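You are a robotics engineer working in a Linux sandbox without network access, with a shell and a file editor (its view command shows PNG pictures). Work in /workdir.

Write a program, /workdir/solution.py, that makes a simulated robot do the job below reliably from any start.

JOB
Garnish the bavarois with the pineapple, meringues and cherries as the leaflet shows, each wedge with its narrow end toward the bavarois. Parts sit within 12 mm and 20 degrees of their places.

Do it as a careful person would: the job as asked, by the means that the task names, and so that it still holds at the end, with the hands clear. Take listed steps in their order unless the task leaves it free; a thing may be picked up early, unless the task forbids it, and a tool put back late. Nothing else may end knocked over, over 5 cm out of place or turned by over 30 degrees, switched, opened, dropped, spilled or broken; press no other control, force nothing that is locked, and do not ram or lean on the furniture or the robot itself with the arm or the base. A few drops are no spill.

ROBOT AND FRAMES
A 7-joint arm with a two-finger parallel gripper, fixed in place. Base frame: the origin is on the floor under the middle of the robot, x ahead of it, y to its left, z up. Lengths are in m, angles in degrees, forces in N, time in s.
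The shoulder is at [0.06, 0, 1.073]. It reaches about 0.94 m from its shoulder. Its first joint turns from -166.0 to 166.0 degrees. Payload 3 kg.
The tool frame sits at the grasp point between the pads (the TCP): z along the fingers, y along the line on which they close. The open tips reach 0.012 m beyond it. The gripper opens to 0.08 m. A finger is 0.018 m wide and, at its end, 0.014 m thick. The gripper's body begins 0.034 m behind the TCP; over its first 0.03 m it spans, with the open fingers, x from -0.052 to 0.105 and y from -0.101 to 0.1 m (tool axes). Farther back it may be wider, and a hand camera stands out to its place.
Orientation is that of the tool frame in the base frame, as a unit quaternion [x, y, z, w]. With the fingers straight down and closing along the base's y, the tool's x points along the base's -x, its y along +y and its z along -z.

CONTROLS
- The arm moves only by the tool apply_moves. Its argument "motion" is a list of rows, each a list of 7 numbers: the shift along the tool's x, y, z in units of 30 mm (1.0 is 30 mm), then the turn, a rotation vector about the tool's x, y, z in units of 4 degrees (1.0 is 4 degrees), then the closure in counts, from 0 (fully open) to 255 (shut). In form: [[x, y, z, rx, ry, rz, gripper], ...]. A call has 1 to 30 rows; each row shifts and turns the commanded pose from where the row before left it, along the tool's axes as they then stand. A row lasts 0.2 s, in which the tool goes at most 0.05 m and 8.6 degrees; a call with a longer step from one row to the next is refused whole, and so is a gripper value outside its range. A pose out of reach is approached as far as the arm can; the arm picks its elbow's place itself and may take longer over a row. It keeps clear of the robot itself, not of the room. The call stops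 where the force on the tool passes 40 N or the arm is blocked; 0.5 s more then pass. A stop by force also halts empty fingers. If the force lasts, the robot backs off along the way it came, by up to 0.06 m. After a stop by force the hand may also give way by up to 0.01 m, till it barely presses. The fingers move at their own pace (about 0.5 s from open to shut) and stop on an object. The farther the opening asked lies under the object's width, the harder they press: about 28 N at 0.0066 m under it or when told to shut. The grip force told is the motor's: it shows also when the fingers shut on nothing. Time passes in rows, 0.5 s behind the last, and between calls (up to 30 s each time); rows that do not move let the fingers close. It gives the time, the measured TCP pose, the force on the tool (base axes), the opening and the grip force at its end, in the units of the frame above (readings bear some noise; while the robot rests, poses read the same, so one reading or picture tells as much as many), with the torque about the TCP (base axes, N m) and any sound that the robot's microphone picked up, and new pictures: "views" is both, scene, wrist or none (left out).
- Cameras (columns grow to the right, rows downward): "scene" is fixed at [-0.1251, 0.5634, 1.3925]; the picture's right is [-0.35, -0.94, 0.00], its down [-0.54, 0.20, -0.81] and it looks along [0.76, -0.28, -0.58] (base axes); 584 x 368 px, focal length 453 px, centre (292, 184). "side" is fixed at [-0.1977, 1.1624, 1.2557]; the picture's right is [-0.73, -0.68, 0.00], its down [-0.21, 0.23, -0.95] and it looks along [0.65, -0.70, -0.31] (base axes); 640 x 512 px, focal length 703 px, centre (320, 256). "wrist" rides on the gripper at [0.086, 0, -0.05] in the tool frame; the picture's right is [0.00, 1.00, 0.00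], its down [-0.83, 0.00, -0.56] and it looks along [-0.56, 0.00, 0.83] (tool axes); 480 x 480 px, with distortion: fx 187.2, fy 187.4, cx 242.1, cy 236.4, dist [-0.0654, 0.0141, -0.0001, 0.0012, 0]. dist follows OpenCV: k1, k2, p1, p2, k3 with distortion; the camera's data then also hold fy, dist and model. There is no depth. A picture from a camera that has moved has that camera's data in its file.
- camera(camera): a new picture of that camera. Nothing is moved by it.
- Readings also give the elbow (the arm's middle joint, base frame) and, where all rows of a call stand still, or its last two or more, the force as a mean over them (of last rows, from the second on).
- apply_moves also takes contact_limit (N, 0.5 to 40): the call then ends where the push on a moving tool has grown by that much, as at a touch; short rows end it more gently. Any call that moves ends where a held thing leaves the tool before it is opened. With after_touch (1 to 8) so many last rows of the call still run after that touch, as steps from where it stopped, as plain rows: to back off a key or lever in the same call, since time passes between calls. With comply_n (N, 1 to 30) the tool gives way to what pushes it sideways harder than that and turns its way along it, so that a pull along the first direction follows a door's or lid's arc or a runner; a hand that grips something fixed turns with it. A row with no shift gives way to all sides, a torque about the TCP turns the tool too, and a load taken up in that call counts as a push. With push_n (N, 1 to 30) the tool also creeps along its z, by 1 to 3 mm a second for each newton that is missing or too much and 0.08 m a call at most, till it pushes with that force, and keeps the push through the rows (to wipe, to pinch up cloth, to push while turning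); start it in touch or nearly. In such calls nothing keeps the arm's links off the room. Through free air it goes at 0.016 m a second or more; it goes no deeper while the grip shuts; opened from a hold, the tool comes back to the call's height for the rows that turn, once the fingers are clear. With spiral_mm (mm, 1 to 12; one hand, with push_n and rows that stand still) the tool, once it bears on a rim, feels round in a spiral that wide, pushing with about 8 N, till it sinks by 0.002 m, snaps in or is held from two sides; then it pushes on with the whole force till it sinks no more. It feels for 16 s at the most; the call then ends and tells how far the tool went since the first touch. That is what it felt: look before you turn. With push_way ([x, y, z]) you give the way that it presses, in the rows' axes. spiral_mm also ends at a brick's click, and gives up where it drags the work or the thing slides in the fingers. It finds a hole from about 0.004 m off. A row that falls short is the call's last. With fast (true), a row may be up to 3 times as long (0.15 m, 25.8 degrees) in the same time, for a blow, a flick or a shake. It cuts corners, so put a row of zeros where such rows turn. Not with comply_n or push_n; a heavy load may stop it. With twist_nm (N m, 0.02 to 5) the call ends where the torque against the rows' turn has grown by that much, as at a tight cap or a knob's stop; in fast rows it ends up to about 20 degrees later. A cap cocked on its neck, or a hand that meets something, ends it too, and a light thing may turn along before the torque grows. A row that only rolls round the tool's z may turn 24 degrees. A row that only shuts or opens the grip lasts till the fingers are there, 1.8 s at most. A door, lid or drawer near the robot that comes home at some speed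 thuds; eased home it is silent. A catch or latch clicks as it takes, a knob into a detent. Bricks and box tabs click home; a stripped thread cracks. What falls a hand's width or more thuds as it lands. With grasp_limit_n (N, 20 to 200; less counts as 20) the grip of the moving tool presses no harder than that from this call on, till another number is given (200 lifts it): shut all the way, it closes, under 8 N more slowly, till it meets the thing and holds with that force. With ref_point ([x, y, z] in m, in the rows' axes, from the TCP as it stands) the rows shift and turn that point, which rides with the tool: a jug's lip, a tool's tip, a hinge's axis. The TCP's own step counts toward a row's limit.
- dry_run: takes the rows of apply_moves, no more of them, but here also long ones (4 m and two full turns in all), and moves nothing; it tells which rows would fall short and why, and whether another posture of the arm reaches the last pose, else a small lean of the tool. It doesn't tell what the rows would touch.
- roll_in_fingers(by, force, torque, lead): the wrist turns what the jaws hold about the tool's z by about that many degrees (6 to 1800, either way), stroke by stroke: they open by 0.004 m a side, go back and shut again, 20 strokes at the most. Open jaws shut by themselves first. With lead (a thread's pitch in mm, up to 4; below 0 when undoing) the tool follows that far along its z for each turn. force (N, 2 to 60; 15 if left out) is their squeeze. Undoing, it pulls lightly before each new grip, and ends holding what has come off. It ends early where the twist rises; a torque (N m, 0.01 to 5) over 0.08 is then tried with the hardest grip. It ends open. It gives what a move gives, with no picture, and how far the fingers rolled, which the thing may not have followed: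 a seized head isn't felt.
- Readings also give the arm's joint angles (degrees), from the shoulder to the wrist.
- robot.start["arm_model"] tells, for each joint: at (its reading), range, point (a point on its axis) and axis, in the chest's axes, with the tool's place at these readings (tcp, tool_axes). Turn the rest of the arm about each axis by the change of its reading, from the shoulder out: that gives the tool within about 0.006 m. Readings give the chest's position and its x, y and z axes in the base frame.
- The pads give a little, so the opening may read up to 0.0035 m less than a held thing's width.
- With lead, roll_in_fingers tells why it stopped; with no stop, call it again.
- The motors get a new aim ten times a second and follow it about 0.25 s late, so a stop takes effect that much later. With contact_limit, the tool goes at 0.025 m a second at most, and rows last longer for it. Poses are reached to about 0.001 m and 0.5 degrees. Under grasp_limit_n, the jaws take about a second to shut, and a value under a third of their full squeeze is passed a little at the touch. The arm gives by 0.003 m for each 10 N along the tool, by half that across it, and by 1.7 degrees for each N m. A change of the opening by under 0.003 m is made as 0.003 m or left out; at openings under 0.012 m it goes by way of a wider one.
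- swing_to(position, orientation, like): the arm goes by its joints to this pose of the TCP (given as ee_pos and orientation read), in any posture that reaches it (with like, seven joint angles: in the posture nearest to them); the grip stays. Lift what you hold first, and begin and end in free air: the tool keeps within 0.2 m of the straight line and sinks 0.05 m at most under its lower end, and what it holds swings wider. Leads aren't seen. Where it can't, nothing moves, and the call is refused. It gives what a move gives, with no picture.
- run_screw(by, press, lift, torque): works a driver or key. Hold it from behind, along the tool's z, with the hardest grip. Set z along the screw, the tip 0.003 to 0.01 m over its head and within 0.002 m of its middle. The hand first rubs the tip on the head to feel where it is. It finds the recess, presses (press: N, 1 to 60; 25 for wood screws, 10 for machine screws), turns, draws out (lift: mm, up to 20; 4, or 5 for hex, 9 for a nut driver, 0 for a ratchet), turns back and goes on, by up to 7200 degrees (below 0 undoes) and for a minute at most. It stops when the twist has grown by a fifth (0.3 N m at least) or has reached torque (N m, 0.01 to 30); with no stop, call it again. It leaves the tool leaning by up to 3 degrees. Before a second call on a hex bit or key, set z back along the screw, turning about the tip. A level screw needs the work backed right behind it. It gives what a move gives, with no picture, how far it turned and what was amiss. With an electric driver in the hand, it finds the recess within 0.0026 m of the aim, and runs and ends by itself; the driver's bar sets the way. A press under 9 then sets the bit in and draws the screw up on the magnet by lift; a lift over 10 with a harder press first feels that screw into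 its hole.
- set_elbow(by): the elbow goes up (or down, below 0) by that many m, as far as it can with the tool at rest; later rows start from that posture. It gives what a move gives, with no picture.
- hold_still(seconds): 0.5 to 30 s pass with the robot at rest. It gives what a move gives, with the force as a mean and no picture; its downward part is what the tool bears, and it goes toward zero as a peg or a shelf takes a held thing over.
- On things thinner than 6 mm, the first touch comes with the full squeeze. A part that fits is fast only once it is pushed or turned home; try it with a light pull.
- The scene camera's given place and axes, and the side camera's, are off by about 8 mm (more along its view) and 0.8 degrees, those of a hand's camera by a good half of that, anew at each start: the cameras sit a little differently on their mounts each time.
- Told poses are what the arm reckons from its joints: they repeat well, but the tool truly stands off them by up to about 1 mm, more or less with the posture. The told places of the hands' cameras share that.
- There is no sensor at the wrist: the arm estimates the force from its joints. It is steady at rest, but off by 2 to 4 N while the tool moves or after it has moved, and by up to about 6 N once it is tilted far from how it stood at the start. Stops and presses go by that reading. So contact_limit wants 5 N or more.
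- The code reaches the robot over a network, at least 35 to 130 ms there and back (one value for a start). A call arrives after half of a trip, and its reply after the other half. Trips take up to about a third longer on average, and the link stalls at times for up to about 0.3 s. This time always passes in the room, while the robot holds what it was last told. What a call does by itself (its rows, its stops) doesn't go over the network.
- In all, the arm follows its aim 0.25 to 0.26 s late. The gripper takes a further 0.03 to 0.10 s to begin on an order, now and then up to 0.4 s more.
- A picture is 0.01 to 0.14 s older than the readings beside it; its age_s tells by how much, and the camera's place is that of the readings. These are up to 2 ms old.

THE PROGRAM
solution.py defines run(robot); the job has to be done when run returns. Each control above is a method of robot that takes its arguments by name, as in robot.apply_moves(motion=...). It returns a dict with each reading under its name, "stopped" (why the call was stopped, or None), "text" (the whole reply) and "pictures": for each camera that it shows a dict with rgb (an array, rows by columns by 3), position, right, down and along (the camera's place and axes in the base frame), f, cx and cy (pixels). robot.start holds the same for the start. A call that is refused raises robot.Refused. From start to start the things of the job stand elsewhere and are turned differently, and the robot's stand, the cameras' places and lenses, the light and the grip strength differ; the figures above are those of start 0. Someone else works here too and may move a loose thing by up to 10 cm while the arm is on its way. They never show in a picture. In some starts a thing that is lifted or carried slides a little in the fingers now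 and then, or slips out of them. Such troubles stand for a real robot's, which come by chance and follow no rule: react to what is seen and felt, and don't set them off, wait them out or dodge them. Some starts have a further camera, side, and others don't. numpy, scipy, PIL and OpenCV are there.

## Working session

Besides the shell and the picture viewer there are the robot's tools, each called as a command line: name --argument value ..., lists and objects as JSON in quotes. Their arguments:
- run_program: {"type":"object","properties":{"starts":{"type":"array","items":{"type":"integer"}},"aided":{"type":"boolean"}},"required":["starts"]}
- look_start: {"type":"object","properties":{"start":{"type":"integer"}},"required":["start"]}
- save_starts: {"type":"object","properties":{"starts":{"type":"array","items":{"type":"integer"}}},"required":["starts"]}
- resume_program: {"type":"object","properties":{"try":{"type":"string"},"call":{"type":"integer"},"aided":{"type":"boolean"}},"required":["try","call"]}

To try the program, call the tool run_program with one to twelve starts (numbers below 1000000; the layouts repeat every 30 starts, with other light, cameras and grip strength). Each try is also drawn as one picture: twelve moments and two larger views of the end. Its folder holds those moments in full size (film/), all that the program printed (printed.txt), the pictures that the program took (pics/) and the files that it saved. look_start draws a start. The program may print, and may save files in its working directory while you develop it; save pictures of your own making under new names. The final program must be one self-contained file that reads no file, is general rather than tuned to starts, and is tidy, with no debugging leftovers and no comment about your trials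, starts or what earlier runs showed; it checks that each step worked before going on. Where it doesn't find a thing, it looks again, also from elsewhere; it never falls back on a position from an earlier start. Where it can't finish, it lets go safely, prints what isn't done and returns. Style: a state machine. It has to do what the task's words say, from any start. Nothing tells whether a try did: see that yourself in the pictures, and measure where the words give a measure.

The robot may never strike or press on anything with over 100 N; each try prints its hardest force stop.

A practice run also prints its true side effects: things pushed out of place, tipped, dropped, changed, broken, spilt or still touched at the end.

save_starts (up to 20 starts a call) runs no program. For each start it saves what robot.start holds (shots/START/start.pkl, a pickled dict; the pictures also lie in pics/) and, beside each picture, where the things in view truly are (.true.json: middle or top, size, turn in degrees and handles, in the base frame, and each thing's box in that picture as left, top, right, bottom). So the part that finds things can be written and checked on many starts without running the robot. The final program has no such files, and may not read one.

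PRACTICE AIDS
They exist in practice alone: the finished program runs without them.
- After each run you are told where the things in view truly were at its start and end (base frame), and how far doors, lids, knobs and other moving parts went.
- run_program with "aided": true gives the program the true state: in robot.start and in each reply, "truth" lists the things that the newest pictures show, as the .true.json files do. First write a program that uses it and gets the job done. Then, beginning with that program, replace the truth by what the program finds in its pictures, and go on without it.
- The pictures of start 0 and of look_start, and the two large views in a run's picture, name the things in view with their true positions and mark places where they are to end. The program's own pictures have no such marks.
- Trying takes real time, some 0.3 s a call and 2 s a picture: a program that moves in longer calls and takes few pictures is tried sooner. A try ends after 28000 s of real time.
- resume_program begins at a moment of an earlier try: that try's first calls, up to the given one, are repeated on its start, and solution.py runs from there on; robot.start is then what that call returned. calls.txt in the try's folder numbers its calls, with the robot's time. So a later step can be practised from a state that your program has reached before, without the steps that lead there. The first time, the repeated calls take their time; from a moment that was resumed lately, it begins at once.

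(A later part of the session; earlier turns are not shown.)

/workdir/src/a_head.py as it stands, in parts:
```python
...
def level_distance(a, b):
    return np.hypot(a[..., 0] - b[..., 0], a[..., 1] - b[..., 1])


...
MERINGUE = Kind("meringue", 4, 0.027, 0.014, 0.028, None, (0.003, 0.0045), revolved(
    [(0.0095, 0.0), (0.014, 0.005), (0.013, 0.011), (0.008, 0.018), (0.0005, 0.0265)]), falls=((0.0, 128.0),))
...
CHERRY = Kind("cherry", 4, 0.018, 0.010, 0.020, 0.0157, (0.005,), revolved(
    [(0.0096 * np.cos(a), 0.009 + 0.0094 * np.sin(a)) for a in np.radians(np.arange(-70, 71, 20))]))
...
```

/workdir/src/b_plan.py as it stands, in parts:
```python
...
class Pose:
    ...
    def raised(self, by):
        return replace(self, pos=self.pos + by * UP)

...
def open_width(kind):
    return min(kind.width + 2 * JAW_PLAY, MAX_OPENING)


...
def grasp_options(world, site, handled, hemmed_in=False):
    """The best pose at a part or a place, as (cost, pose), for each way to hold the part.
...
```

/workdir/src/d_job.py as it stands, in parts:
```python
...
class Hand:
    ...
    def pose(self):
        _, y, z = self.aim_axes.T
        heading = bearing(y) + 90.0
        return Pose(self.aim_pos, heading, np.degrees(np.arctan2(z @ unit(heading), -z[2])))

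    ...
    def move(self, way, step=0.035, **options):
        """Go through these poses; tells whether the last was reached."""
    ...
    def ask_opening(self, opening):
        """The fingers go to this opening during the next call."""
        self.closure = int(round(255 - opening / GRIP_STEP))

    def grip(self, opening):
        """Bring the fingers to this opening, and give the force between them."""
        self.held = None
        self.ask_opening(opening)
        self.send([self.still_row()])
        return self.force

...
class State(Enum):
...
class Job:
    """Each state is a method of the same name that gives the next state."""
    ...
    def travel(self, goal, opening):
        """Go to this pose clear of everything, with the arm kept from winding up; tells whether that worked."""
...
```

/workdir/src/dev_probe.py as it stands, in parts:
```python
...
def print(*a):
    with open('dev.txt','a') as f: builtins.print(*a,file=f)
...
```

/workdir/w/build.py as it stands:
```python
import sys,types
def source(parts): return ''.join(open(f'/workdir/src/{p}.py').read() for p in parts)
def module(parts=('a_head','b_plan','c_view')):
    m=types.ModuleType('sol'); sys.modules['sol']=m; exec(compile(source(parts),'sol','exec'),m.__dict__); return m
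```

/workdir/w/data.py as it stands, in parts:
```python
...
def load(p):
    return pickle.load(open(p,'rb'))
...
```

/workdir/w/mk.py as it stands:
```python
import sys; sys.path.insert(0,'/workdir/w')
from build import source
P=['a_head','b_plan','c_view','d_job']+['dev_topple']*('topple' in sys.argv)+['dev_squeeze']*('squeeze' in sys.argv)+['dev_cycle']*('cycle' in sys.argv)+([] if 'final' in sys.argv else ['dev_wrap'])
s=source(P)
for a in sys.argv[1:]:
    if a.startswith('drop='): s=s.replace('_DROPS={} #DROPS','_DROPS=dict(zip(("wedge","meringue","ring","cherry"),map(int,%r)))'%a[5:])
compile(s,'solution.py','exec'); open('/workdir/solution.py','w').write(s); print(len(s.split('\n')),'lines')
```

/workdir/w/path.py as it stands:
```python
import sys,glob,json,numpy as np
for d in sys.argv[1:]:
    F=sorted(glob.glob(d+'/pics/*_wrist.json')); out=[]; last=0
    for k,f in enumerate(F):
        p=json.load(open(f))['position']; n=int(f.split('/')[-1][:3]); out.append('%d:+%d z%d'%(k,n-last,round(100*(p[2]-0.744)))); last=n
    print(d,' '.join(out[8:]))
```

```bash
cd /workdir; python3 w/path.py runs/045_start3026 runs/045_start51605 runs/045_start62722 runs/045_start84900 runs/045_start95413 | sed -E 's/ 8:.* 21:/ 21:/' | cut -c1-700; cat w/pinches.py; cat src/dev_cycle.py; cat w/cyc2.py
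```

```text
runs/045_start3026 21:+13 z27 22:+4 z15 23:+2 z13 24:+32 z27 25:+3 z14 26:+2 z12 27:+49 z27 28:+4 z15 29:+2 z12 30:+20 z27 31:+3 z13 32:+2 z10 33:+23 z27 34:+4 z12 35:+2 z8 36:+10 z27 37:+3 z12 38:+2 z9 39:+10 z27 40:+3 z12 41:+2 z9 42:+11 z27 43:+3 z12 44:+2 z9 45:+10 z27 46:+2 z13 47:+3 z9 48:+10 z27
runs/045_start51605 21:+13 z27 22:+3 z15 23:+2 z13 24:+49 z20 25:+3 z15 26:+2 z13 27:+26 z20 28:+3 z14 29:+2 z12 30:+29 z27 31:+3 z13 32:+2 z10 33:+24 z27 34:+3 z13 35:+2 z10 36:+23 z27 37:+3 z20 38:+2 z20 39:+3 z16 40:+2 z16 41:+3 z27 42:+2 z20 43:+3 z20 44:+2 z16 45:+3 z16 46:+2 z16 47:+3 z16 48:+2 z27 49:+3 z27 50:+2 z27 51:+2 z27 52:+4 z27 53:+3 z27 54:+4 z27 55:+2 z27 56:+2 z27 57:+3 z27 58:+3 z27 59:+2 z27 60:+3 z27 61:+3 z27 62:+3 z12 63:+2 z8 64:+10 z27 65:+2 z12 66:+2 z9 67:+11 z27 68:+2 z12 69:+2 z9 70:+10 z27 71:+3 z12 72:+2 z9 73:+10 z27 74:+2 z12 75:+2 z9 76:+11 z27
runs/045_start62722 21:+13 z27 22:+3 z15 23:+2 z12 24:+28 z27 25:+3 z14 26:+2 z12 27:+21 z27 28:+2 z16 29:+3 z14 30:+25 z27 31:+4 z14 32:+2 z12 33:+41 z27 34:+4 z12 35:+2 z8 36:+11 z27 37:+2 z12 38:+2 z9 39:+11 z27 40:+2 z12 41:+2 z9 42:+11 z27 43:+2 z12 44:+2 z9 45:+11 z27 46:+2 z12 47:+2 z9 48:+11 z27
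runs/045_start84900 21:+12 z27 22:+3 z14 23:+2 z12 24:+24 z27 25:+4 z15 26:+2 z12 27:+27 z20 28:+3 z13 29:+2 z10 30:+3 z20 31:+3 z15 32:+2 z13 33:+29 z27 34:+2 z20 35:+2 z20 36:+3 z20 37:+3 z13 38:+2 z10 39:+19 z27 40:+3 z16 41:+2 z14 42:+18 z27 43:+2 z20 44:+2 z20 45:+3 z20 46:+2 z16 47:+2 z16 48:+3 z16 49:+2 z27 50:+2 z20 51:+3 z20 52:+2 z16 53:+2 z16 54:+2 z16 55:+3 z16 56:+2 z16 57:+2 z27 58:+2 z27 59:+3 z27 60:+2 z27 61:+2 z27 62:+2 z27 63:+2 z27 64:+3 z16 65:+2 z27 66:+2 z27 67:+3 z27 68:+2 z27 69:+3 z27 70:+3 z27 71:+3 z27 72:+2 z12 73:+2 z8 74:+10 z27 75:+3 z12 76:+2 z9 77:+10 z27 78:+3 z12 79:+2 z9 80:+10 z27 81:+2 z13 82:+2 z9 83:+11 z27 84:+2 z15 85:+2 z12 86:+11 z27
runs/045_start95413 21:+13 z27 22:+4 z15 23:+3 z20 24:+3 z15 25:+2 z12 26:+21 z27 27:+3 z15 28:+2 z12 29:+25 z27 30:+2 z14 31:+3 z12 32:+19 z27 33:+2 z13 34:+2 z10 35:+30 z27 36:+4 z12 37:+2 z9 38:+12 z27 39:+2 z12 40:+2 z9 41:+11 z27 42:+2 z12 43:+2 z9 44:+12 z27 45:+3 z12 46:+2 z9 47:+12 z27 48:+3 z12 49:+2 z9 50:+11 z27
# pinches.py RUNS : the closing steps of every meringue pinch (opening/force, * = long call)
import sys,glob,pickle,numpy as np
for d in sorted(sum((glob.glob(f'/workdir/runs/{p}*') for p in sys.argv[1].split(',')),[])):
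    try: L=pickle.load(open(d+'/log.pkl','rb'))
    except Exception: continue
    seqs=[];cur=None
    for i,(t,r) in enumerate(L):
        if t=='grasp':
            if cur is None: cur=[i]; seqs.append(cur)
            else: cur.append((r['clock']-L[i-1][1]['clock'],1000*r['opening'],r['grasp_force'],r['ee_pos'][2]-L[i-1][1]['ee_pos'][2]))
        else: cur=None
    for s in seqs:
        c=[x for x in s[1:] if abs(x[3])<0.002]
        if len(c)>=2:
            print(d[14:],s[0],' '.join('%s%.1f/%.1f'%('*' if dt>4 else '+' if dt>1.4 else '',o,f) for dt,o,f,_ in c[1::2]))


def _cycles(self):
    rng=np.random.default_rng(); h=self.hand; W=self.world; out=open('cyc.txt','w'); R=self.robot
    for part in sorted(W.parts,key=lambda p:p.kind.name):
        K=part.kind; opts=grasp_options(W,part,part)
        opts={w:o for w,o in opts.items() if w[2] in(0.0,180.0) and w[0]>=0}
        if not opts: continue
        pick=min(opts.values(),key=first)[1]; O=open_width(K); h.ask_opening(O)
        self.travel(pick.raised(0.04),O); R.hold_still(seconds=2.0)
        T=[t for t in R.camera(camera='wrist')['truth'] if _NAMES.get(t['name']) is K]
        t=min(T,key=lambda t:level_distance(np.array(t['centre']),part.pos))
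        if level_distance(np.array(t['centre']),part.pos)>0.004: continue
        h.move([pick],0.006)
        lo,hi={CHERRY:(16.8,18.0),RING:(48.2,49.8),WEDGE:(22.0,23.5),MERINGUE:(26.6,27.6)}[K]
        print('PART',K.name,part.pos.round(3),file=out)
        for n in range(CYCLES):
            a=rng.uniform(lo,hi); v=VARIANTS[rng.integers(len(VARIANTS))]
            h.grip(a/1000+0.005); o0=h.opening
            h.ask_opening(a/1000); c=h.closure; c0=h.reading['clock']
            rows={'A':[[0.0]*6+[c]],'B':[[0.01,0,0,0,0,0,c],[-0.01,0,0,0,0,0,c]],'C':[[0.0]*6+[c]]*3}[v]
            r=R.apply_moves(motion=rows); q=R.hold_still(seconds=0.5); h.reading=q
            print(v,'%.2f'%((255-c)*80/255),'%.1f'%(1000*o0),'%.1f'%(r['clock']-c0),'%.1f'%(1000*r['opening']),r['grasp_force'],'%.1f'%(q['clock']-r['clock']),'%.1f'%(1000*q['opening']),q['grasp_force'],'S' if r['stopped'] else '-',file=out,flush=True)
        h.grip(O); h.move([h.pose.raised(0.04)],0.015)
    return State.FINISH
Job.choose=_cycles
CYCLES=30; VARIANTS='AB'
import sys
for d in sys.argv[1:]:
  for blk in open(f'/workdir/runs/{d}/cyc.txt').read().split('PART ')[1:]:
    L=blk.strip().split('\n'); R=[l.split() for l in L[1:]]
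    last=max([i for i,r in enumerate(R) if float(r[5])>0.45],default=-1)
    o=[]
    for v,a,o0,dt,op,f,dq,oq,fq,s in R[:last+2]:
        o.append('%s%.1f(%s)%s/%s%s'%(v,float(a),dt,op,f,'>%s/%s'%(oq,fq) if abs(float(oq)-float(op))>0.25 or abs(float(f)-float(fq))>1.5 else '')+('*' if float(dq)>2 else ''))
    print(d[9:],L[0][:6],len(o),' '.join(o[-9:]))
```

```bash
cd /workdir; grep -l -E "roll_in|grasp_limit" src/*.py runs/*/solution.py | head -20; grep -n -E "roll_in|grasp_limit" src/dev_*.py | cut -c1-220; for d in runs/045_start3026 runs/045_start62722; do awk '{t=$2; if (NR>1) printf "%s:%.1f ", $1, t-p; p=t}' $d/calls.txt | cut -d' ' -f105-225; echo; echo; done; python3 w/mk.py
```

```text
src/dev_aided.py
src/dev_probe.py
runs/006_start25/solution.py
runs/008_start15/solution.py
runs/008_start20/solution.py
runs/008_start22/solution.py
runs/008_start4/solution.py
runs/009_start22/solution.py
runs/010_start22/solution.py
runs/011_start22/solution.py
runs/013_start4/solution.py
runs/014_start15/solution.py
runs/014_start20/solution.py
runs/014_start4/solution.py
runs/015_start0/solution.py
runs/016_start0/solution.py
runs/017_start1/solution.py
runs/017_start2/solution.py
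runs/017_start20/solution.py
runs/017_start24/solution.py
src/dev_aided.py:37:            s.reading=s.robot.apply_moves(motion=part,grasp_limit_n=20,**kw)
src/dev_probe.py:66:            robot.apply_moves(motion=[[0,0,0,0,0,0,frm]],grasp_limit_n=lim); o.append(round(1000*robot.apply_moves(motion=[[0,0,0,0,0,0,177]]*2)['opening'],1))
src/dev_probe.py:88:        r=robot.apply_moves(motion=[[0,0,0,0,0,0,c]]*2,grasp_limit_n=200); arm.closure=c; out=[f(r)]
106:1.0 107:1.3 108:1.3 109:4.5 110:1.9 111:1.0 112:1.4 113:2.3 114:0.1 115:7.0 116:0.0 117:1.8 118:0.1 119:2.9 120:1.0 121:1.0 122:0.8 123:1.0 124:1.0 125:5.5 126:1.0 127:0.8 128:0.8 129:1.0 130:1.0 131:1.7 132:0.8 133:1.0 134:0.9 135:1.0 136:1.0 137:0.8 138:1.0 139:1.0 140:0.8 141:1.0 142:0.9 143:1.0 144:1.0 145:1.0 146:1.0 147:0.8 148:1.0 149:1.0 150:1.0 151:5.6 152:0.9 153:5.6 154:1.0 155:0.8 156:1.0 157:1.2 158:4.2 159:2.0 160:1.0 161:1.4 162:2.2 163:0.1 164:8.7 165:3.6 166:0.1 167:1.9 168:0.1 169:2.8 170:1.0 171:1.0 172:0.8 173:0.8 174:1.0 175:1.0 176:1.0 177:0.9 178:1.0 179:1.0 180:1.0 181:1.2 182:4.0 183:2.0 184:1.0 185:1.4 186:2.2 187:0.1 188:4.7 189:0.1 190:1.5 191:0.1 192:5.1 193:1.0 194:1.0 195:1.0 196:1.0 197:1.0 198:0.9 199:1.0 200:1.0 201:1.0 202:0.8 203:0.8 204:0.8 205:1.0 206:1.2 207:3.2 208:2.0 209:0.9 210:1.4 211:1.1 212:3.2 213:0.1 214:2.4 215:3.6 216:0.0 217:2.0 218:0.1 219:2.4 220:0.9 221:1.0 222:1.2 223:3.6 224:2.0 225:1.0 226:1.4


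106:0.1 107:6.4 108:0.0 109:2.0 110:0.1 111:3.0 112:0.9 113:0.8 114:1.0 115:0.9 116:0.8 117:5.6 118:0.9 119:0.8 120:0.9 121:1.0 122:1.0 123:1.1 124:4.5 125:1.9 126:1.0 127:1.4 128:2.2 129:0.0 130:6.3 131:0.0 132:1.4 133:0.1 134:2.7 135:0.9 136:1.0 137:1.0 138:0.9 139:0.8 140:0.9 141:1.0 142:0.8 143:0.9 144:0.8 145:0.8 146:1.1 147:1.0 148:1.2 149:6.7 150:3.6 151:1.9 152:0.8 153:1.4 154:1.0 155:3.4 156:0.0 157:8.2 158:2.6 159:0.1 160:2.0 161:0.1 162:3.1 163:0.9 164:0.8 165:0.8 166:5.5 167:0.8 168:5.6 169:0.9 170:1.0 171:1.0 172:5.5 173:1.0 174:2.0 175:1.0 176:1.0 177:0.9 178:0.8 179:1.0 180:0.9 181:0.8 182:1.0 183:0.9 184:0.8 185:0.7 186:1.0 187:1.0 188:0.9 189:0.8 190:1.2 191:0.9 192:1.2 193:6.6 194:1.2 195:1.9 196:1.0 197:1.4 198:2.2 199:0.1 200:2.2 201:4.4 202:0.0 203:2.2 204:0.1 205:2.5 206:1.0 207:1.0 208:1.1 209:3.6 210:2.0 211:0.9 212:1.4 213:2.0 214:0.1 215:6.1 216:0.1 217:2.0 218:0.1 219:2.7 220:0.9 221:1.0 222:1.2 223:2.7 224:2.0 225:1.1 226:1.4


1518 lines
```

run_program --starts '[3026,51605,62722,84900]' --aided true

```text
start 3026: the program ran to its end; ended at 487 s after 280 calls; force stops 0; side effects: garnish meringue3 broken; picture: runs/046_start3026/film.png
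truly, at the start (base frame, m): pineapple ring middle [0.002, 0.584, 0.751], turned -17.0 degrees; pineapple wedge middle [0.002, 0.428, 0.752], turned 3.0 degrees; meringue middle [0.654, 0.603, 0.757], turned 10.0 degrees; cocktail cherry middle [0.674, 0.486, 0.753], turned 10.0 degrees; pineapple wedge middle [-0.085, 0.454, 0.752], turned 83.0 degrees; meringue middle [0.565, 0.588, 0.757], turned 10.0 degrees; cocktail cherry middle [0.585, 0.471, 0.753], turned 10.0 degrees; pineapple wedge middle [0.023, 0.497, 0.752], turned -172.0 degrees; meringue middle [0.664, 0.542, 0.757], turned 10.0 degrees; cocktail cherry middle [0.683, 0.434, 0.753], turned 10.0 degrees; pineapple wedge middle [-0.064, 0.523, 0.752], turned -77.0 degrees; meringue middle [0.576, 0.527, 0.757], turned 10.0 degrees; cocktail cherry middle [0.594, 0.419, 0.753], turned 10.0 degrees
truly, at the end (base frame, m): pineapple ring middle [0.316, 0.518, 0.825], turned -25.0 degrees; pineapple wedge middle [0.22, 0.519, 0.756], turned 178.0 degrees; meringue middle [0.387, 0.448, 0.761], turned 99.0 degrees; cocktail cherry middle [0.285, 0.548, 0.822], turned -43.0 degrees; pineapple wedge middle [0.413, 0.519, 0.756], turned -1.0 degrees; meringue middle [0.385, 0.587, 0.761], turned 107.0 degrees; cocktail cherry middle [0.286, 0.489, 0.822], turned -5.0 degrees; pineapple wedge middle [0.316, 0.618, 0.756], turned 88.0 degrees; meringue middle [0.246, 0.588, 0.761], turned -47.0 degrees; cocktail cherry middle [0.345, 0.547, 0.822], turned -30.0 degrees; pineapple wedge middle [0.315, 0.42, 0.756], turned -91.0 degrees; meringue middle [0.245, 0.449, 0.761], turned 99.0 degrees; cocktail cherry middle [0.345, 0.489, 0.822], turned 57.0 degrees; bavarois middle [0.315, 0.518, 0.779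], turned 0.0 degrees; baking tray middle [-0.02, 0.513, 0.746], turned -17.0 degrees; leaflet middle [0.019, 0.849, 0.873], turned -2.0 degrees
The bavarois is garnished.

start 51605: the program ran to its end; ended at 432 s after 256 calls; force stops 0; side effects: none; picture: runs/046_start51605/film.png
truly, at the start (base frame, m): pineapple ring middle [0.034, 0.576, 0.751], turned 6.0 degrees; pineapple wedge middle [0.096, 0.432, 0.752], turned 26.0 degrees; meringue middle [0.611, 0.621, 0.757], turned 2.0 degrees; cocktail cherry middle [0.615, 0.502, 0.753], turned 2.0 degrees; pineapple wedge middle [0.006, 0.422, 0.752], turned 106.0 degrees; meringue middle [0.521, 0.617, 0.757], turned 2.0 degrees; cocktail cherry middle [0.525, 0.499, 0.753], turned 2.0 degrees; pineapple wedge middle [0.088, 0.503, 0.752], turned -149.0 degrees; meringue middle [0.613, 0.559, 0.757], turned 2.0 degrees; cocktail cherry middle [0.617, 0.449, 0.753], turned 2.0 degrees; pineapple wedge middle [-0.002, 0.493, 0.752], turned -54.0 degrees; meringue middle [0.523, 0.555, 0.757], turned 2.0 degrees; cocktail cherry middle [0.527, 0.446, 0.753], turned 2.0 degrees; bavarois middle [0.315, 0.518, 0.779], turned 0.0 degrees
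truly, at the end (base frame, m): pineapple ring middle [0.314, 0.517, 0.825], turned -25.0 degrees; pineapple wedge middle [0.215, 0.519, 0.756], turned 180.0 degrees; meringue middle [0.385, 0.447, 0.761], turned 61.0 degrees; cocktail cherry middle [0.284, 0.489, 0.822], turned -13.0 degrees; pineapple wedge middle [0.411, 0.518, 0.756], turned 0.0 degrees; meringue middle [0.244, 0.448, 0.761], turned -27.0 degrees; cocktail cherry middle [0.344, 0.549, 0.822], turned -21.0 degrees; pineapple wedge middle [0.315, 0.616, 0.756], turned 89.0 degrees; meringue middle [0.383, 0.586, 0.761], turned -171.0 degrees; cocktail cherry middle [0.284, 0.548, 0.822], turned 61.0 degrees; pineapple wedge middle [0.315, 0.421, 0.756], turned -91.0 degrees; meringue middle [0.246, 0.587, 0.761], turned 0.0 degrees; cocktail cherry middle [0.344, 0.488, 0.822], turned 61.0 degrees; bavarois middle [0.315, 0.518, 0.779], turned 0.0 degrees; baking tray middle [0.569, 0.534, 0.746], turned 2.0 degrees; leaflet middle [0.178, 0.842, 0.873], turned -18.0 degrees
The bavarois is garnished.

start 62722: the program ran to its end; ended at 423 s after 244 calls; force stops 0; side effects: none; picture: runs/046_start62722/film.png
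truly, at the start (base frame, m): pineapple ring middle [0.011, 0.645, 0.751], turned 5.0 degrees; pineapple wedge middle [0.069, 0.499, 0.752], turned 25.0 degrees; meringue middle [0.608, 0.64, 0.757], turned 0.0 degrees; cocktail cherry middle [0.608, 0.521, 0.753], turned 0.0 degrees; pineapple wedge middle [-0.02, 0.491, 0.752], turned 105.0 degrees; meringue middle [0.518, 0.641, 0.757], turned 0.0 degrees; cocktail cherry middle [0.518, 0.522, 0.753], turned 0.0 degrees; pineapple wedge middle [0.063, 0.571, 0.752], turned -150.0 degrees; meringue middle [0.608, 0.578, 0.757], turned 0.0 degrees; cocktail cherry middle [0.607, 0.468, 0.753], turned 0.0 degrees; pineapple wedge middle [-0.027, 0.563, 0.752], turned -55.0 degrees; meringue middle [0.518, 0.579, 0.757], turned 0.0 degrees; cocktail cherry middle [0.517, 0.469, 0.753], turned 0.0 degrees; baking tray middle [0.018, 0.57, 0.746], turned 5.0 degrees; bavarois middle [0.315, 0.568, 0.779], turned 0.0 degrees
truly, at the end (base frame, m): pineapple ring middle [0.315, 0.568, 0.825], turned -25.0 degrees; pineapple wedge middle [0.315, 0.666, 0.756], turned 89.0 degrees; meringue middle [0.385, 0.499, 0.761], turned 91.0 degrees; cocktail cherry middle [0.345, 0.539, 0.822], turned 71.0 degrees; pineapple wedge middle [0.412, 0.568, 0.756], turned 1.0 degrees; meringue middle [0.386, 0.64, 0.761], turned 164.0 degrees; cocktail cherry middle [0.344, 0.598, 0.822], turned -24.0 degrees; pineapple wedge middle [0.217, 0.569, 0.756], turned 177.0 degrees; meringue middle [0.246, 0.639, 0.761], turned -83.0 degrees; cocktail cherry middle [0.285, 0.539, 0.822], turned -30.0 degrees; pineapple wedge middle [0.314, 0.472, 0.756], turned -88.0 degrees; meringue middle [0.247, 0.501, 0.761], turned 97.0 degrees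; cocktail cherry middle [0.286, 0.598, 0.822], turned 60.0 degrees; bavarois middle [0.315, 0.568, 0.779], turned 0.0 degrees; leaflet middle [0.159, 0.837, 0.873], turned -5.0 degrees; baking tray middle [0.018, 0.57, 0.746], turned 5.0 degrees
The bavarois is garnished.

start 84900: the program ran to its end; ended at 409 s after 249 calls; force stops 0; side effects: none; picture: runs/046_start84900/film.png
truly, at the start (base frame, m): pineapple ring middle [0.448, 0.523, 0.751], turned -28.0 degrees; pineapple wedge middle [0.418, 0.369, 0.752], turned -8.0 degrees; meringue middle [0.921, 0.074, 0.757], turned -35.0 degrees; cocktail cherry middle [0.853, -0.023, 0.753], turned -35.0 degrees; pineapple wedge middle [0.338, 0.411, 0.752], turned 72.0 degrees; meringue middle [0.848, 0.126, 0.757], turned -35.0 degrees; cocktail cherry middle [0.779, 0.028, 0.753], turned -35.0 degrees; pineapple wedge middle [0.451, 0.433, 0.752], turned 177.0 degrees; meringue middle [0.886, 0.023, 0.757], turned -35.0 degrees; cocktail cherry middle [0.823, -0.067, 0.753], turned -35.0 degrees; pineapple wedge middle [0.372, 0.475, 0.752], turned -88.0 degrees; meringue middle [0.812, 0.075, 0.757], turned -35.0 degrees; cocktail cherry middle [0.749, -0.015, 0.753], turned -35.0 degrees
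truly, at the end (base frame, m): pineapple ring middle [0.623, 0.249, 0.825], turned -59.0 degrees; pineapple wedge middle [0.553, 0.321, 0.756], turned 135.0 degrees; meringue middle [0.625, 0.346, 0.761], turned -132.0 degrees; cocktail cherry middle [0.624, 0.292, 0.823], turned 42.0 degrees; pineapple wedge middle [0.691, 0.179, 0.756], turned -46.0 degrees; meringue middle [0.623, 0.153, 0.761], turned 17.0 degrees; cocktail cherry middle [0.666, 0.249, 0.822], turned -57.0 degrees; pineapple wedge middle [0.692, 0.316, 0.756], turned 46.0 degrees; meringue middle [0.526, 0.25, 0.761], turned -37.0 degrees; cocktail cherry middle [0.581, 0.25, 0.822], turned -75.0 degrees; pineapple wedge middle [0.555, 0.182, 0.756], turned -136.0 degrees; meringue middle [0.721, 0.249, 0.761], turned -134.0 degrees; cocktail cherry middle [0.623, 0.207, 0.822], turned 15.0 degrees; bavarois middle [0.624, 0.25, 0.779], turned -45.0 degrees; leaflet middle [0.745, 0.59, 0.873], turned -63.0 degrees; baking tray middle [0.413, 0.457, 0.746], turned -28.0 degrees
The bavarois is garnished.
```

```bash
cd /workdir; python3 w/pinches.py 046; python3 - <<'E'
import pickle
L=pickle.load(open('/workdir/runs/046_start3026/log.pkl','rb'))
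for i in range(100,175):
    t,r=L[i]
    if t=='grasp' and (r['clock']-L[i-1][1]['clock']>1.5 or r['grasp_force']>3): print(i,t,'%.1f'%(r['clock']-L[i-1][1]['clock']),r['opening'],r['grasp_force'],r['ft_force'],r['ee_pos'],r.get('sound'))
E
sed -n 40,92p src/dev_probe.py | cut -c1-200; grep -n "grasp_limit" runs/017_start1/solution.py | cut -c1-160
```

```text
046_start3026 92 28.2/0.1 28.2/0.1 27.0/0.0 27.0/0.1 27.0/0.0 26.6/1.4
046_start3026 118 27.7/0.4 27.7/0.2 27.7/0.1 27.7/0.0 27.4/1.0 26.6/4.9
046_start3026 143 27.8/0.3 *27.8/0.4 *28.0/0.4 28.0/0.1 27.5/0.6 +27.5/0.0 26.6/0.1 26.6/0.1 26.6/0.2 25.4/0.0 25.4/0.0 25.4/0.0 25.4/0.1 24.8/0.4 25.0/0.3 24.2/4.4
046_start3026 188 28.0/0.1 28.0/0.1 27.0/0.0 27.0/0.0 27.0/0.1 26.6/1.1
046_start51605 86 28.1/0.1 27.4/0.8 27.8/0.6 27.8/0.1 *27.8/0.5 *27.8/0.1 27.4/2.4
046_start51605 113 28.1/0.0 27.4/0.1 27.4/0.0 27.4/0.0 26.3/1.1
046_start51605 137 28.5/0.0 27.4/0.0 27.4/0.0 27.4/0.1 26.6/1.8
046_start51605 161 27.8/0.0 27.8/0.1 27.8/0.1 26.6/0.1 26.6/0.1 26.6/0.0 26.3/2.7
046_start62722 83 27.5/0.0 27.5/0.1 27.5/0.0 26.9/0.6 26.9/0.3 *26.9/0.0 26.5/1.4
046_start62722 110 27.9/0.5 27.9/0.4 27.9/0.0 *27.9/0.2 27.5/2.0
046_start62722 134 27.5/0.2 27.5/0.1 27.5/0.1 27.2/1.2
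046_start62722 157 28.2/0.0 27.5/1.0 27.9/0.1 27.5/1.5
046_start84900 84 27.8/0.1 27.8/0.0 26.6/4.7
046_start84900 104 27.8/0.0 27.8/0.0 27.8/0.0 26.6/0.1 26.6/0.0 26.6/0.0 26.2/1.1
046_start84900 131 28.2/0.0 27.2/0.0 27.2/0.1 27.2/0.0 26.6/0.5 26.6/0.0 *26.6/0.1 26.2/1.6
046_start84900 161 28.2/0.1 27.5/0.2 27.5/0.0 +27.5/0.2 26.9/1.2
118 grasp 2.9 0.0416 0.2 [1.0, -0.8, 1.2] [0.5657, 0.5871, 0.7609] None
130 grasp 1.0 0.0266 4.9 [0.9, -0.7, 1.1] [0.5657, 0.5871, 0.7609] None
131 grasp 0.9 0.0266 4.3 [0.8, 0.9, 0.3] [0.5659, 0.587, 0.7665] None
132 grasp 1.2 0.0266 4.8 [-0.1, -1.4, 1.5] [0.5658, 0.5867, 0.7856] None
143 grasp 3.1 0.0416 0.0 [1.1, -0.7, 2.2] [0.5754, 0.5275, 0.7605] None
147 grasp 5.6 0.0278 0.4 [1.2, -0.7, 2.1] [0.5754, 0.5275, 0.7605] None
149 grasp 5.6 0.028 0.4 [1.2, -0.7, 2.0] [0.5754, 0.5275, 0.7605] None
155 grasp 1.7 0.0275 0.0 [1.2, -0.7, 1.9] [0.5753, 0.5275, 0.7605] None
    def grip(s,opening,tag,look=False):
        s.closure=int(round(255*(1-opening/0.08))); s.send([[0,0,0,0,0,0,s.closure]]*2,tag,look)
def run(robot):
    arm=Arm(robot); w=World()
    key=min(LEAF,key=lambda k:np.linalg.norm(np.array(k)-robot.start['ee_pos'])); L=LEAF[key]
    w.plate=Site(np.array([*L[0],0.]),L[1]+45); w.leaflet=Site(np.array([L[2],L[3],0.]),L[4])
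    known={}
    def update():
        for t in arm.reading.get('truth',[]):
            if t['name']=='bavarois': w.plate=Site(np.array(t['centre']),t['yaw']+45)
    def truth_parts():
        r=robot.camera(camera='scene'); r2=robot.camera(camera='side')
        T={tuple(t['centre']):t for t in r['truth']+r2['truth']+arm.reading['truth']}
        return [Part(NAMES[t['name']],at_height(t['centre'],t['foot_top_z'][0]),t['yaw']) for t in T.values() if t['name'] in NAMES]
    def nearest(kind,pos):
        c=[t for t in arm.reading['truth'] if NAMES.get(t['name']) is kind]
        return min(c,key=lambda t:np.linalg.norm(np.array(t['centre'])-pos),default=None)
    def inhand(kind,tag):
        t=nearest(kind,arm.pos)
        if t is None: print('   ',tag,'not seen'); return
        print('   ',tag,'rel',(arm.axes.T@(t['centre']-arm.pos)*1000).round(1),'yaw',round(wrap(t['yaw']-arm.pose.heading),1),'tilt',t['tilt'],'open',arm.reading['opening'],arm.reading['grasp_force'],

    arm.move([arm.pose.at(max(1.08,arm.pos[2]))],'overview',look=True)
    for lim,frm in ((200,121),(20,121),(200,156),(20,156)):
        o=[]
        for k in range(8):
            robot.apply_moves(motion=[[0,0,0,0,0,0,frm]],grasp_limit_n=lim); o.append(round(1000*robot.apply_moves(motion=[[0,0,0,0,0,0,177]]*2)['opening'],1))
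        builtins.print(lim,frm,o)
    w.parts=truth_parts()
    sw=[p for p in w.parts if p.kind in (MERINGUE,CHERRY)]
    w.trays=[Site(np.mean([p.pos for p in sw],0)+0.003*unit(sw[0].yaw+90),sw[0].yaw)]
    rng=np.random.default_rng(1)
    for n,part in enumerate([p for p in w.parts if p.kind is MERINGUE]):
        for k in range(2):
            o=grasp_options(w,part,part); o={k:v for k,v in o.items() if v[0]<2.5 and k[1]==0.004}
            if not o: break
            want=(20,30,-20,12)[n]
            key=min(o,key=lambda k:abs(k[0]-want)); pick=o[key][1]
            arm.closure=int(round(255*(1-0.042/0.08)))
            arm.move(route(w,arm.pose,pick.raised(HOVER),0.042),'hover'); robot.hold_still(seconds=1.5); arm.reading=robot.camera(camera='wrist')
            tr=nearest(MERINGUE,part.pos)
            if level_distance(np.array(tr['centre']),part.pos)<0.003: break
            part.pos=at_height(tr['centre'],0.744)
        else: continue
        if not o: continue
        arm.move([pick],'down',step=0.015)
        ask=(24.5,23.7,22.9,22.1)[n]; c=int(round(255*(1-ask/80)))
        f=lambda r:'%.1f/%.1f%s'%(r['opening']*1000,r['grasp_force'],'S' if r['stopped'] else '')
        r=robot.apply_moves(motion=[[0,0,0,0,0,0,c]]*2,grasp_limit_n=200); arm.closure=c; out=[f(r)]
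        arm.move([pick.raised(0.03)],'lift',step=0.015); out.append(f(arm.reading)); out.append(f(robot.hold_still(seconds=12)))
        arm.move([pick.raised(0.001)],'put',step=0.015); arm.closure=121; arm.reading=robot.apply_moves(motion=[[0,0,0,0,0,0,121]])
        builtins.print(n,part.pos.round(2),key[:2],ask,' '.join(out))
        arm.move([pick.raised(HOVER)],'up')
927:            self.reading = self.robot.apply_moves(motion=rows[start:start + 30], grasp_limit_n=self.grip_limit, **options)
```

```bash
cd /workdir; for d in runs/00[1-9]_* runs/01[0-6]_*; do echo "== $d $(wc -l < $d/printed.txt)"; done | tr '\n' ' '; echo; for d in runs/009_start22 runs/010_start22 runs/011_start22 runs/013_start4 runs/014_start15; do echo "== $d"; head -16 $d/printed.txt | cut -c1-230; done
```

```text
== runs/003_start25  == runs/004_start25 33 == runs/005_start25 36 == runs/006_start25 72 == runs/007_start25 129 == runs/008_start15 0 == runs/008_start20 0 == runs/008_start22 0 == runs/008_start4 0 == runs/009_start22 5 == runs/010_start22 11 == runs/011_start22 6 == runs/012_start15 17 == runs/012_start22 4 == runs/012_start4 4 == runs/013_start4 22 == runs/014_start15 8 == runs/014_start20 8 == runs/014_start4 8 == runs/015_start0 1 == runs/016_start0 1 
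== runs/009_start22
two-step, no limit
30.1/0.1 23.0/16.4 25.9/0.2 41.9/0.1 | 30.1/0.1 25.9/0.0 25.9/0.1 41.9/0.0 | 30.1/0.0 25.9/0.0 25.9/0.0 41.9/0.0 | 30.1/0.1 25.9/0.0 25.9/0.1 41.9/0.0 | 30.1/0.0 25.9/0.1 25.9/0.1 41.9/0.1 | 30.1/0.0 25.9/0.1 25.9/0.1 41.9/0.0 | 3
one-step, no limit
25.9/0.1 | 25.9/0.1 | 25.9/0.2 | 25.9/0.1 | 25.9/0.0 | 25.9/0.1 | 25.9/0.1 | 25.9/0.1 | 25.9/0.0 | 25.9/0.1 | 25.9/0.1 | 25.9/0.1 | 
one-step, limit
25.9/0.1 | 25.9/0.2 | 25.9/0.2 | 25.9/0.0 | 25.9/0.1 | 25.9/0.1 | 25.9/0.0 | 25.6/0.1 | 25.6/0.1 | 25.6/0.0 | 25.6/0.0 | 25.6/0.0 | 
== runs/010_start22
ask 29.49 29.1/0.1 29.1/0.0
ask 29.18 29.1/0.1 29.1/0.1
ask 28.86 29.1/0.1 29.1/0.0
ask 28.55 28.2/0.0 28.2/0.0
ask 28.24 28.2/0.1 28.2/0.0
ask 27.92 28.2/0.0 28.2/0.0
ask 27.61 27.2/0.1 27.2/0.1
ask 27.29 27.2/0.1 27.2/0.1
ask 26.98 27.2/0.2 27.2/0.1
ask 26.67 26.6/1.2 26.6/1.4
ask 26.35 25.0/20.5 26.2/0.2
== runs/011_start22
117.80s 30.1/0.0
24.3 118.70s 26.2/4.6 26.2/4.8 26.2/4.2 26.2/5.3 123.30s 30.1/0.1
24.3 124.20s 26.2/4.9 26.2/5.2 26.2/5.0 26.2/4.8 128.80s 30.1/0.0
24.9 129.70s 25.9/6.0 25.9/6.2 25.9/5.6 25.9/6.0 133.90s 30.1/0.1
25.5 134.90s 26.2/3.2 26.2/3.4 26.2/3.1 26.2/3.1 139.00s 30.4/0.1
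26.1 139.70s 24.3/19.7 25.9/0.1 25.9/0.1 25.9/0.0 143.90s 30.1/0.2
== runs/013_start4
ask 28.55 1.0s 29.1/0.0 29.1/0.0 | 1.0s 29.1/0.0 29.1/0.1
ask 28.24 1.0s 28.0/0.1 28.0/0.1 | 1.0s 28.0/0.0 28.0/0.1
ask 27.92 0.8s 28.0/0.1 28.0/0.1 | 0.8s 28.0/0.1 28.0/0.1
ask 27.61 1.0s 28.0/0.1 28.0/0.2 | 1.0s 28.0/0.2 28.0/0.0
ask 27.29 1.0s 26.9/0.1 26.9/0.1 | 0.8s 26.9/0.1 26.9/0.2
ask 26.98 1.0s 26.9/0.0 26.9/0.1 | 0.9s 26.9/0.1 26.9/0.0
ask 26.67 1.0s 26.9/0.1 26.9/0.1 | 0.8s 26.9/0.0 26.9/0.0
ask 26.35 0.8s 26.0/0.5 26.0/0.2 | 1.1s 26.3/0.3 26.3/0.4
ask 26.04 5.7s 26.3/0.1 26.3/0.3 | 5.7s 26.3/0.8 26.3/0.1
ask 25.73 1.0s 25.8/1.7 25.8/1.5 | 1.0s 26.0/0.4 26.0/1.3
ask 25.41 1.0s 25.5/1.9S 25.5/2.2 | 1.5s 24.9/0.1 24.9/0.0
ask 25.10 1.0s 24.9/0.0 24.9/0.0 | 1.0s 24.9/0.1 24.9/0.0
ask 24.78 1.0s 24.9/0.1 24.9/0.0 | 1.1s 24.9/0.1 24.9/0.1
ask 24.47 1.0s 24.1/1.0 24.1/0.8 | 0.8s 24.4/1.0 24.4/0.2
ask 24.16 0.8s 24.4/0.6 24.4/0.6 | 5.6s 24.4/0.1 24.4/0.1
ask 23.84 1.1s 24.1/1.2 24.1/1.4 | 5.6s 24.1/1.1 24.1/1.3
== runs/014_start15
200 121 [23.9, 23.9, 23.9, 23.9, 23.9, 23.9, 23.9, 23.9]
20 121 [24.7, 23.9, 23.9, 23.9, 23.9, 24.7, 23.7, 23.7]
200 156 [24.7, 24.7, 24.7, 24.7, 24.7, 24.7, 24.7, 24.7]
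20 156 [25.7, 25.7, 25.7, 25.7, 24.4, 25.5, 24.4, 24.2]
0 [0.91 0.17 0.74] (30.0, 0.004) 24.5 26.3/8.7 26.3/8.8 26.3/9.3
1 [0.84 0.22 0.74] (30.0, 0.004) 23.7 25.5/8.7 25.5/8.6 25.5/8.7
2 [0.87 0.12 0.74] (-20.0, 0.004) 22.9 24.7/9.7 24.7/9.9 24.7/9.6
3 [0.8  0.18 0.74] (12.0, 0.004) 22.1 24.2/10.1 24.2/10.6 23.9/10.2bash: runs/003_start25/printed.txt: No such file or directory
```

```bash
cd /workdir; cat > src/dev_cycle.py <<'E'


def _cycles(self):
    rng=np.random.default_rng(); h=self.hand; W=self.world; R=self.robot; K=MERINGUE
    f=lambda r:'%.1f/%.1f%s'%(r['opening']*1000,r['grasp_force'],'S' if r['stopped'] else '')
    T0=[t for t in R.start['truth'] if _NAMES.get(t['name']) is K]
    tray=min(W.trays,key=lambda t:min(level_distance(t.pos,p.pos) for p in W.parts if p.kind is CHERRY))
    for part in [p for p in W.parts if p.kind is K]:
        opts=grasp_options(W,part,part); opts={w:o for w,o in opts.items() if w[0]>=10}
        if not opts: continue
        pick=min(opts.values(),key=first)[1]; O=open_width(K); h.ask_opening(O)
        self.travel(pick.raised(0.04),O); R.hold_still(seconds=2.0)
        T=[t for t in R.camera(camera='wrist')['truth'] if _NAMES.get(t['name']) is K]
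        t=min(T,key=lambda t:level_distance(np.array(t['centre']),part.pos))
        if level_distance(np.array(t['centre']),part.pos)>0.004: continue
        n=int(np.argmin([level_distance(np.array(q['centre']),part.pos) for q in T0])) if len(T0)==4 else -1
        h.move([pick],0.006)
        print('M%d'%n,'lean %d'%pick.lean,TRIAL(h,R,pick,n,f,rng))
        h.grip(O); h.move([h.pose.raised(0.04)],0.015)
    return State.FINISH
Job.choose=_cycles
Job.report=lambda s:''
#TRIAL
def TRIAL(h,R,pick,n,f,rng):
    a=(25.4,24.5,23.5,22.5)[n]; c0=h.reading['clock']
    h.grip(a/1000); o=['ask %.1f'%a,'%.1fs'%(h.reading['clock']-c0),f(h.reading)]
    h.move([pick.raised(0.03)],0.012); o.append(f(h.reading)); o.append(f(R.hold_still(seconds=8)))
    h.move([pick.raised(0.001)],0.008)
    return ' '.join(o)
E
python3 w/mk.py cycle
```

```text
1547 lines
```

run_program --starts '[3026,5,29,22]' --aided true

```text
start 3026: the program ran to its end; ended at 151 s after 65 calls; force stops 0; side effects: none; picture: runs/047_start3026/film.png
truly, at the start (base frame, m): pineapple ring middle [0.002, 0.584, 0.751], turned -17.0 degrees; pineapple wedge middle [0.002, 0.428, 0.752], turned 3.0 degrees; meringue middle [0.654, 0.603, 0.757], turned 10.0 degrees; cocktail cherry middle [0.674, 0.486, 0.753], turned 10.0 degrees; pineapple wedge middle [-0.085, 0.454, 0.752], turned 83.0 degrees; meringue middle [0.565, 0.588, 0.757], turned 10.0 degrees; cocktail cherry middle [0.585, 0.471, 0.753], turned 10.0 degrees; pineapple wedge middle [0.023, 0.497, 0.752], turned -172.0 degrees; meringue middle [0.664, 0.542, 0.757], turned 10.0 degrees; cocktail cherry middle [0.683, 0.434, 0.753], turned 10.0 degrees; pineapple wedge middle [-0.064, 0.523, 0.752],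 turned -77.0 degrees; meringue middle [0.576, 0.527, 0.757], turned 10.0 degrees; cocktail cherry middle [0.594, 0.419, 0.753], turned 10.0 degrees
truly, at the end (base frame, m): pineapple ring middle [0.002, 0.584, 0.751], turned -17.0 degrees; pineapple wedge middle [0.002, 0.428, 0.752], turned 3.0 degrees; meringue middle [0.654, 0.603, 0.757], turned 10.0 degrees; cocktail cherry middle [0.674, 0.486, 0.753], turned 10.0 degrees; pineapple wedge middle [-0.085, 0.454, 0.752], turned 83.0 degrees; meringue middle [0.565, 0.588, 0.757], turned 10.0 degrees; cocktail cherry middle [0.585, 0.471, 0.753], turned 10.0 degrees; pineapple wedge middle [0.023, 0.497, 0.752], turned -172.0 degrees; meringue middle [0.664, 0.542, 0.757], turned 9.0 degrees; cocktail cherry middle [0.683, 0.434, 0.753], turned 10.0 degrees; pineapple wedge middle [-0.064, 0.523, 0.752], turned -77.0 degrees; meringue middle [0.575, 0.526, 0.757], turned 10.0 degrees; cocktail cherry middle [0.594, 0.419, 0.753], turned 10.0 degrees; bavarois middle [0.315, 0.518, 0.779], turned 0.0 degrees; baking tray middle [0.624, 0.512, 0.746], turned 10.0 degrees; baking tray middle [-0.02, 0.513, 0.746], turned -17.0 degrees
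M0 lean 30 ask 25.4 1.0s 26.6/3.1 26.6/3.7 26.6/3.5
M2 lean 15 ask 23.5 1.0s 26.2/5.9 26.2/5.8 26.2/6.7
M3 lean 12 ask 22.5 1.0s 26.1/8.7 25.9/8.3 25.9/8.7
M1 lean 15 ask 24.5 1.0s 26.6/5.7 26.6/5.7 26.6/6.2

start 5: the program ran to its end; ended at 150 s after 62 calls; force stops 0; side effects: garnish meringue2 broken; garnish meringue3 broken; picture: runs/047_start5/film.png
truly, at the start (base frame, m): pineapple ring middle [0.034, 0.576, 0.751], turned 6.0 degrees; pineapple wedge middle [0.096, 0.432, 0.752], turned 26.0 degrees; meringue middle [0.611, 0.621, 0.757], turned 2.0 degrees; cocktail cherry middle [0.615, 0.502, 0.753], turned 2.0 degrees; pineapple wedge middle [0.006, 0.422, 0.752], turned 106.0 degrees; meringue middle [0.521, 0.617, 0.757], turned 2.0 degrees; cocktail cherry middle [0.525, 0.499, 0.753], turned 2.0 degrees; pineapple wedge middle [0.088, 0.503, 0.752], turned -149.0 degrees; meringue middle [0.613, 0.559, 0.757], turned 2.0 degrees; cocktail cherry middle [0.617, 0.449, 0.753], turned 2.0 degrees; pineapple wedge middle [-0.002, 0.493, 0.752], turned -54.0 degrees; meringue middle [0.523, 0.555, 0.757], turned 2.0 degrees; cocktail cherry middle [0.527, 0.446, 0.753], turned 2.0 degrees; bavarois middle [0.315, 0.518, 0.779], turned 0.0 degrees; baking tray middle [0.043, 0.501, 0.746], turned 6.0 degrees
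truly, at the end (base frame, m): pineapple ring middle [0.034, 0.576, 0.751], turned 6.0 degrees; pineapple wedge middle [0.096, 0.432, 0.752], turned 26.0 degrees; meringue middle [0.611, 0.621, 0.757], turned 2.0 degrees; cocktail cherry middle [0.615, 0.502, 0.753], turned 2.0 degrees; pineapple wedge middle [0.006, 0.422, 0.752], turned 106.0 degrees; meringue middle [0.523, 0.615, 0.757], turned 2.0 degrees; cocktail cherry middle [0.525, 0.499, 0.753], turned 2.0 degrees; pineapple wedge middle [0.088, 0.503, 0.752], turned -149.0 degrees; meringue middle [0.613, 0.559, 0.757], turned 2.0 degrees; cocktail cherry middle [0.617, 0.449, 0.753], turned 2.0 degrees; pineapple wedge middle [-0.002, 0.493, 0.752], turned -54.0 degrees; meringue middle [0.524, 0.556, 0.757], turned 2.0 degrees; cocktail cherry middle [0.527, 0.446, 0.753], turned 2.0 degrees; bavarois middle [0.315, 0.518, 0.779], turned 0.0 degrees; baking tray middle [0.569, 0.534, 0.746], turned 2.0 degrees; baking tray middle [0.043, 0.501, 0.746], turned 6.0 degrees
truly, parts that move: white pizza box right back ear turns from 90 (shut) to 0 (open) degrees: 0 at the start, 0 to 0 on the way, 0 at the end
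M0 lean 25 ask 25.4 1.0s 26.2/4.4 26.2/5.1 26.2/4.8
M3 lean 12 ask 22.5 1.1s 23.1/12.2 23.4/5.8 23.4/6.2
M2 lean 12 ask 23.5 1.5s 23.1/0.2S 23.4/0.1 23.4/0.1
M1 lean 12 ask 24.5 1.5s 25.5/7.1 25.5/7.3 25.5/7.2

start 29: the program ran to its end; ended at 140 s after 63 calls; force stops 0; side effects: garnish meringue3 broken; picture: runs/047_start29/film.png
truly, at the start (base frame, m): pineapple ring middle [0.417, 0.478, 0.751], turned -35.0 degrees; pineapple wedge middle [0.366, 0.329, 0.752], turned -15.0 degrees; meringue middle [0.887, 0.057, 0.757], turned -40.0 degrees; cocktail cherry middle [0.811, -0.034, 0.753], turned -40.0 degrees; pineapple wedge middle [0.293, 0.382, 0.752], turned 65.0 degrees; meringue middle [0.818, 0.115, 0.757], turned -40.0 degrees; cocktail cherry middle [0.742, 0.024, 0.753], turned -40.0 degrees; pineapple wedge middle [0.408, 0.388, 0.752], turned 170.0 degrees; meringue middle [0.848, 0.01, 0.757], turned -40.0 degrees; cocktail cherry middle [0.777, -0.075, 0.753], turned -40.0 degrees; pineapple wedge middle [0.335, 0.44, 0.752], turned -95.0 degrees; meringue middle [0.778, 0.067, 0.757], turned -40.0 degrees; cocktail cherry middle [0.708, -0.017, 0.753], turned -40.0 degrees; baking tray middle [0.373, 0.417, 0.746], turned -35.0 degrees
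truly, at the end (base frame, m): pineapple ring middle [0.417, 0.478, 0.751], turned -35.0 degrees; pineapple wedge middle [0.366, 0.329, 0.752], turned -15.0 degrees; meringue middle [0.888, 0.058, 0.757], turned -39.0 degrees; cocktail cherry middle [0.811, -0.034, 0.753], turned -40.0 degrees; pineapple wedge middle [0.293, 0.382, 0.752], turned 65.0 degrees; meringue middle [0.817, 0.114, 0.757], turned -38.0 degrees; cocktail cherry middle [0.742, 0.024, 0.753], turned -40.0 degrees; pineapple wedge middle [0.408, 0.388, 0.752], turned 170.0 degrees; meringue middle [0.848, 0.01, 0.757], turned -40.0 degrees; cocktail cherry middle [0.777, -0.075, 0.753], turned -40.0 degrees; pineapple wedge middle [0.335, 0.44, 0.752], turned -95.0 degrees; meringue middle [0.776, 0.069, 0.757], turned -40.0 degrees; cocktail cherry middle [0.708, -0.017, 0.753], turned -40.0 degrees; bavarois middle [0.589, 0.214, 0.779], turned -45.0 degrees; baking tray middle [0.798, 0.021, 0.746], turned -40.0 degrees; baking tray middle [0.373, 0.417, 0.746], turned -35.0 degrees
M0 lean 30 ask 25.4 1.0s 26.4/5.2 26.4/6.0 26.4/5.0
M2 lean 12 ask 23.5 1.0s 24.8/9.3 24.6/8.7 24.6/8.4
M3 lean 12 ask 22.5 0.9s 22.3/37.2 22.2/0.0S 22.2/0.1
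M1 lean 12 ask 24.5 1.0s 25.6/9.0 25.6/8.6 25.6/8.4

start 22: the program ran to its end; ended at 147 s after 63 calls; force stops 0; side effects: none; picture: runs/047_start22/film.png
truly, at the start (base frame, m): pineapple ring middle [0.011, 0.645, 0.751], turned 5.0 degrees; pineapple wedge middle [0.069, 0.499, 0.752], turned 25.0 degrees; meringue middle [0.608, 0.64, 0.757], turned 0.0 degrees; cocktail cherry middle [0.608, 0.521, 0.753], turned 0.0 degrees; pineapple wedge middle [-0.02, 0.491, 0.752], turned 105.0 degrees; meringue middle [0.518, 0.641, 0.757], turned 0.0 degrees; cocktail cherry middle [0.518, 0.522, 0.753], turned 0.0 degrees; pineapple wedge middle [0.063, 0.571, 0.752], turned -150.0 degrees; meringue middle [0.608, 0.578, 0.757], turned 0.0 degrees; cocktail cherry middle [0.607, 0.468, 0.753], turned 0.0 degrees; pineapple wedge middle [-0.027, 0.563, 0.752], turned -55.0 degrees; meringue middle [0.518, 0.579, 0.757], turned 0.0 degrees; cocktail cherry middle [0.517, 0.469, 0.753], turned 0.0 degrees; bavarois middle [0.315, 0.568, 0.779], turned 0.0 degrees; baking tray middle [0.563, 0.556, 0.746], turned 0.0 degrees
truly, at the end (base frame, m): pineapple ring middle [0.011, 0.645, 0.751], turned 5.0 degrees; pineapple wedge middle [0.069, 0.499, 0.752], turned 25.0 degrees; meringue middle [0.608, 0.64, 0.757], turned 0.0 degrees; cocktail cherry middle [0.608, 0.521, 0.753], turned 0.0 degrees; pineapple wedge middle [-0.02, 0.491, 0.752], turned 105.0 degrees; meringue middle [0.518, 0.641, 0.757], turned 0.0 degrees; cocktail cherry middle [0.518, 0.522, 0.753], turned 0.0 degrees; pineapple wedge middle [0.063, 0.571, 0.752], turned -150.0 degrees; meringue middle [0.608, 0.578, 0.757], turned 0.0 degrees; cocktail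 cherry middle [0.607, 0.468, 0.753], turned 0.0 degrees; pineapple wedge middle [-0.027, 0.563, 0.752], turned -55.0 degrees; meringue middle [0.519, 0.579, 0.757], turned 1.0 degrees; cocktail cherry middle [0.517, 0.469, 0.753], turned 0.0 degrees; bavarois middle [0.315, 0.568, 0.779], turned 0.0 degrees; baking tray middle [0.563, 0.556, 0.746], turned 0.0 degrees; leaflet middle [0.159, 0.837, 0.873], turned -5.0 degrees
truly, parts that move: white pizza box right back ear turns from 90 (shut) to 0 (open) degrees: 0 at the start, 0 to 0 on the way, 0 at the end
M2 lean 12 ask 23.5 1.0s 25.9/6.7 25.9/6.9 25.9/6.9
M0 lean 30 ask 25.4 1.7s 26.6/3.8 26.6/2.9 26.6/3.1
M3 lean 12 ask 22.5 1.0s 25.6/12.7 25.3/11.5 25.3/12.0
M1 lean 12 ask 24.5 1.0s 26.6/6.0 26.6/6.2 26.6/6.0
```

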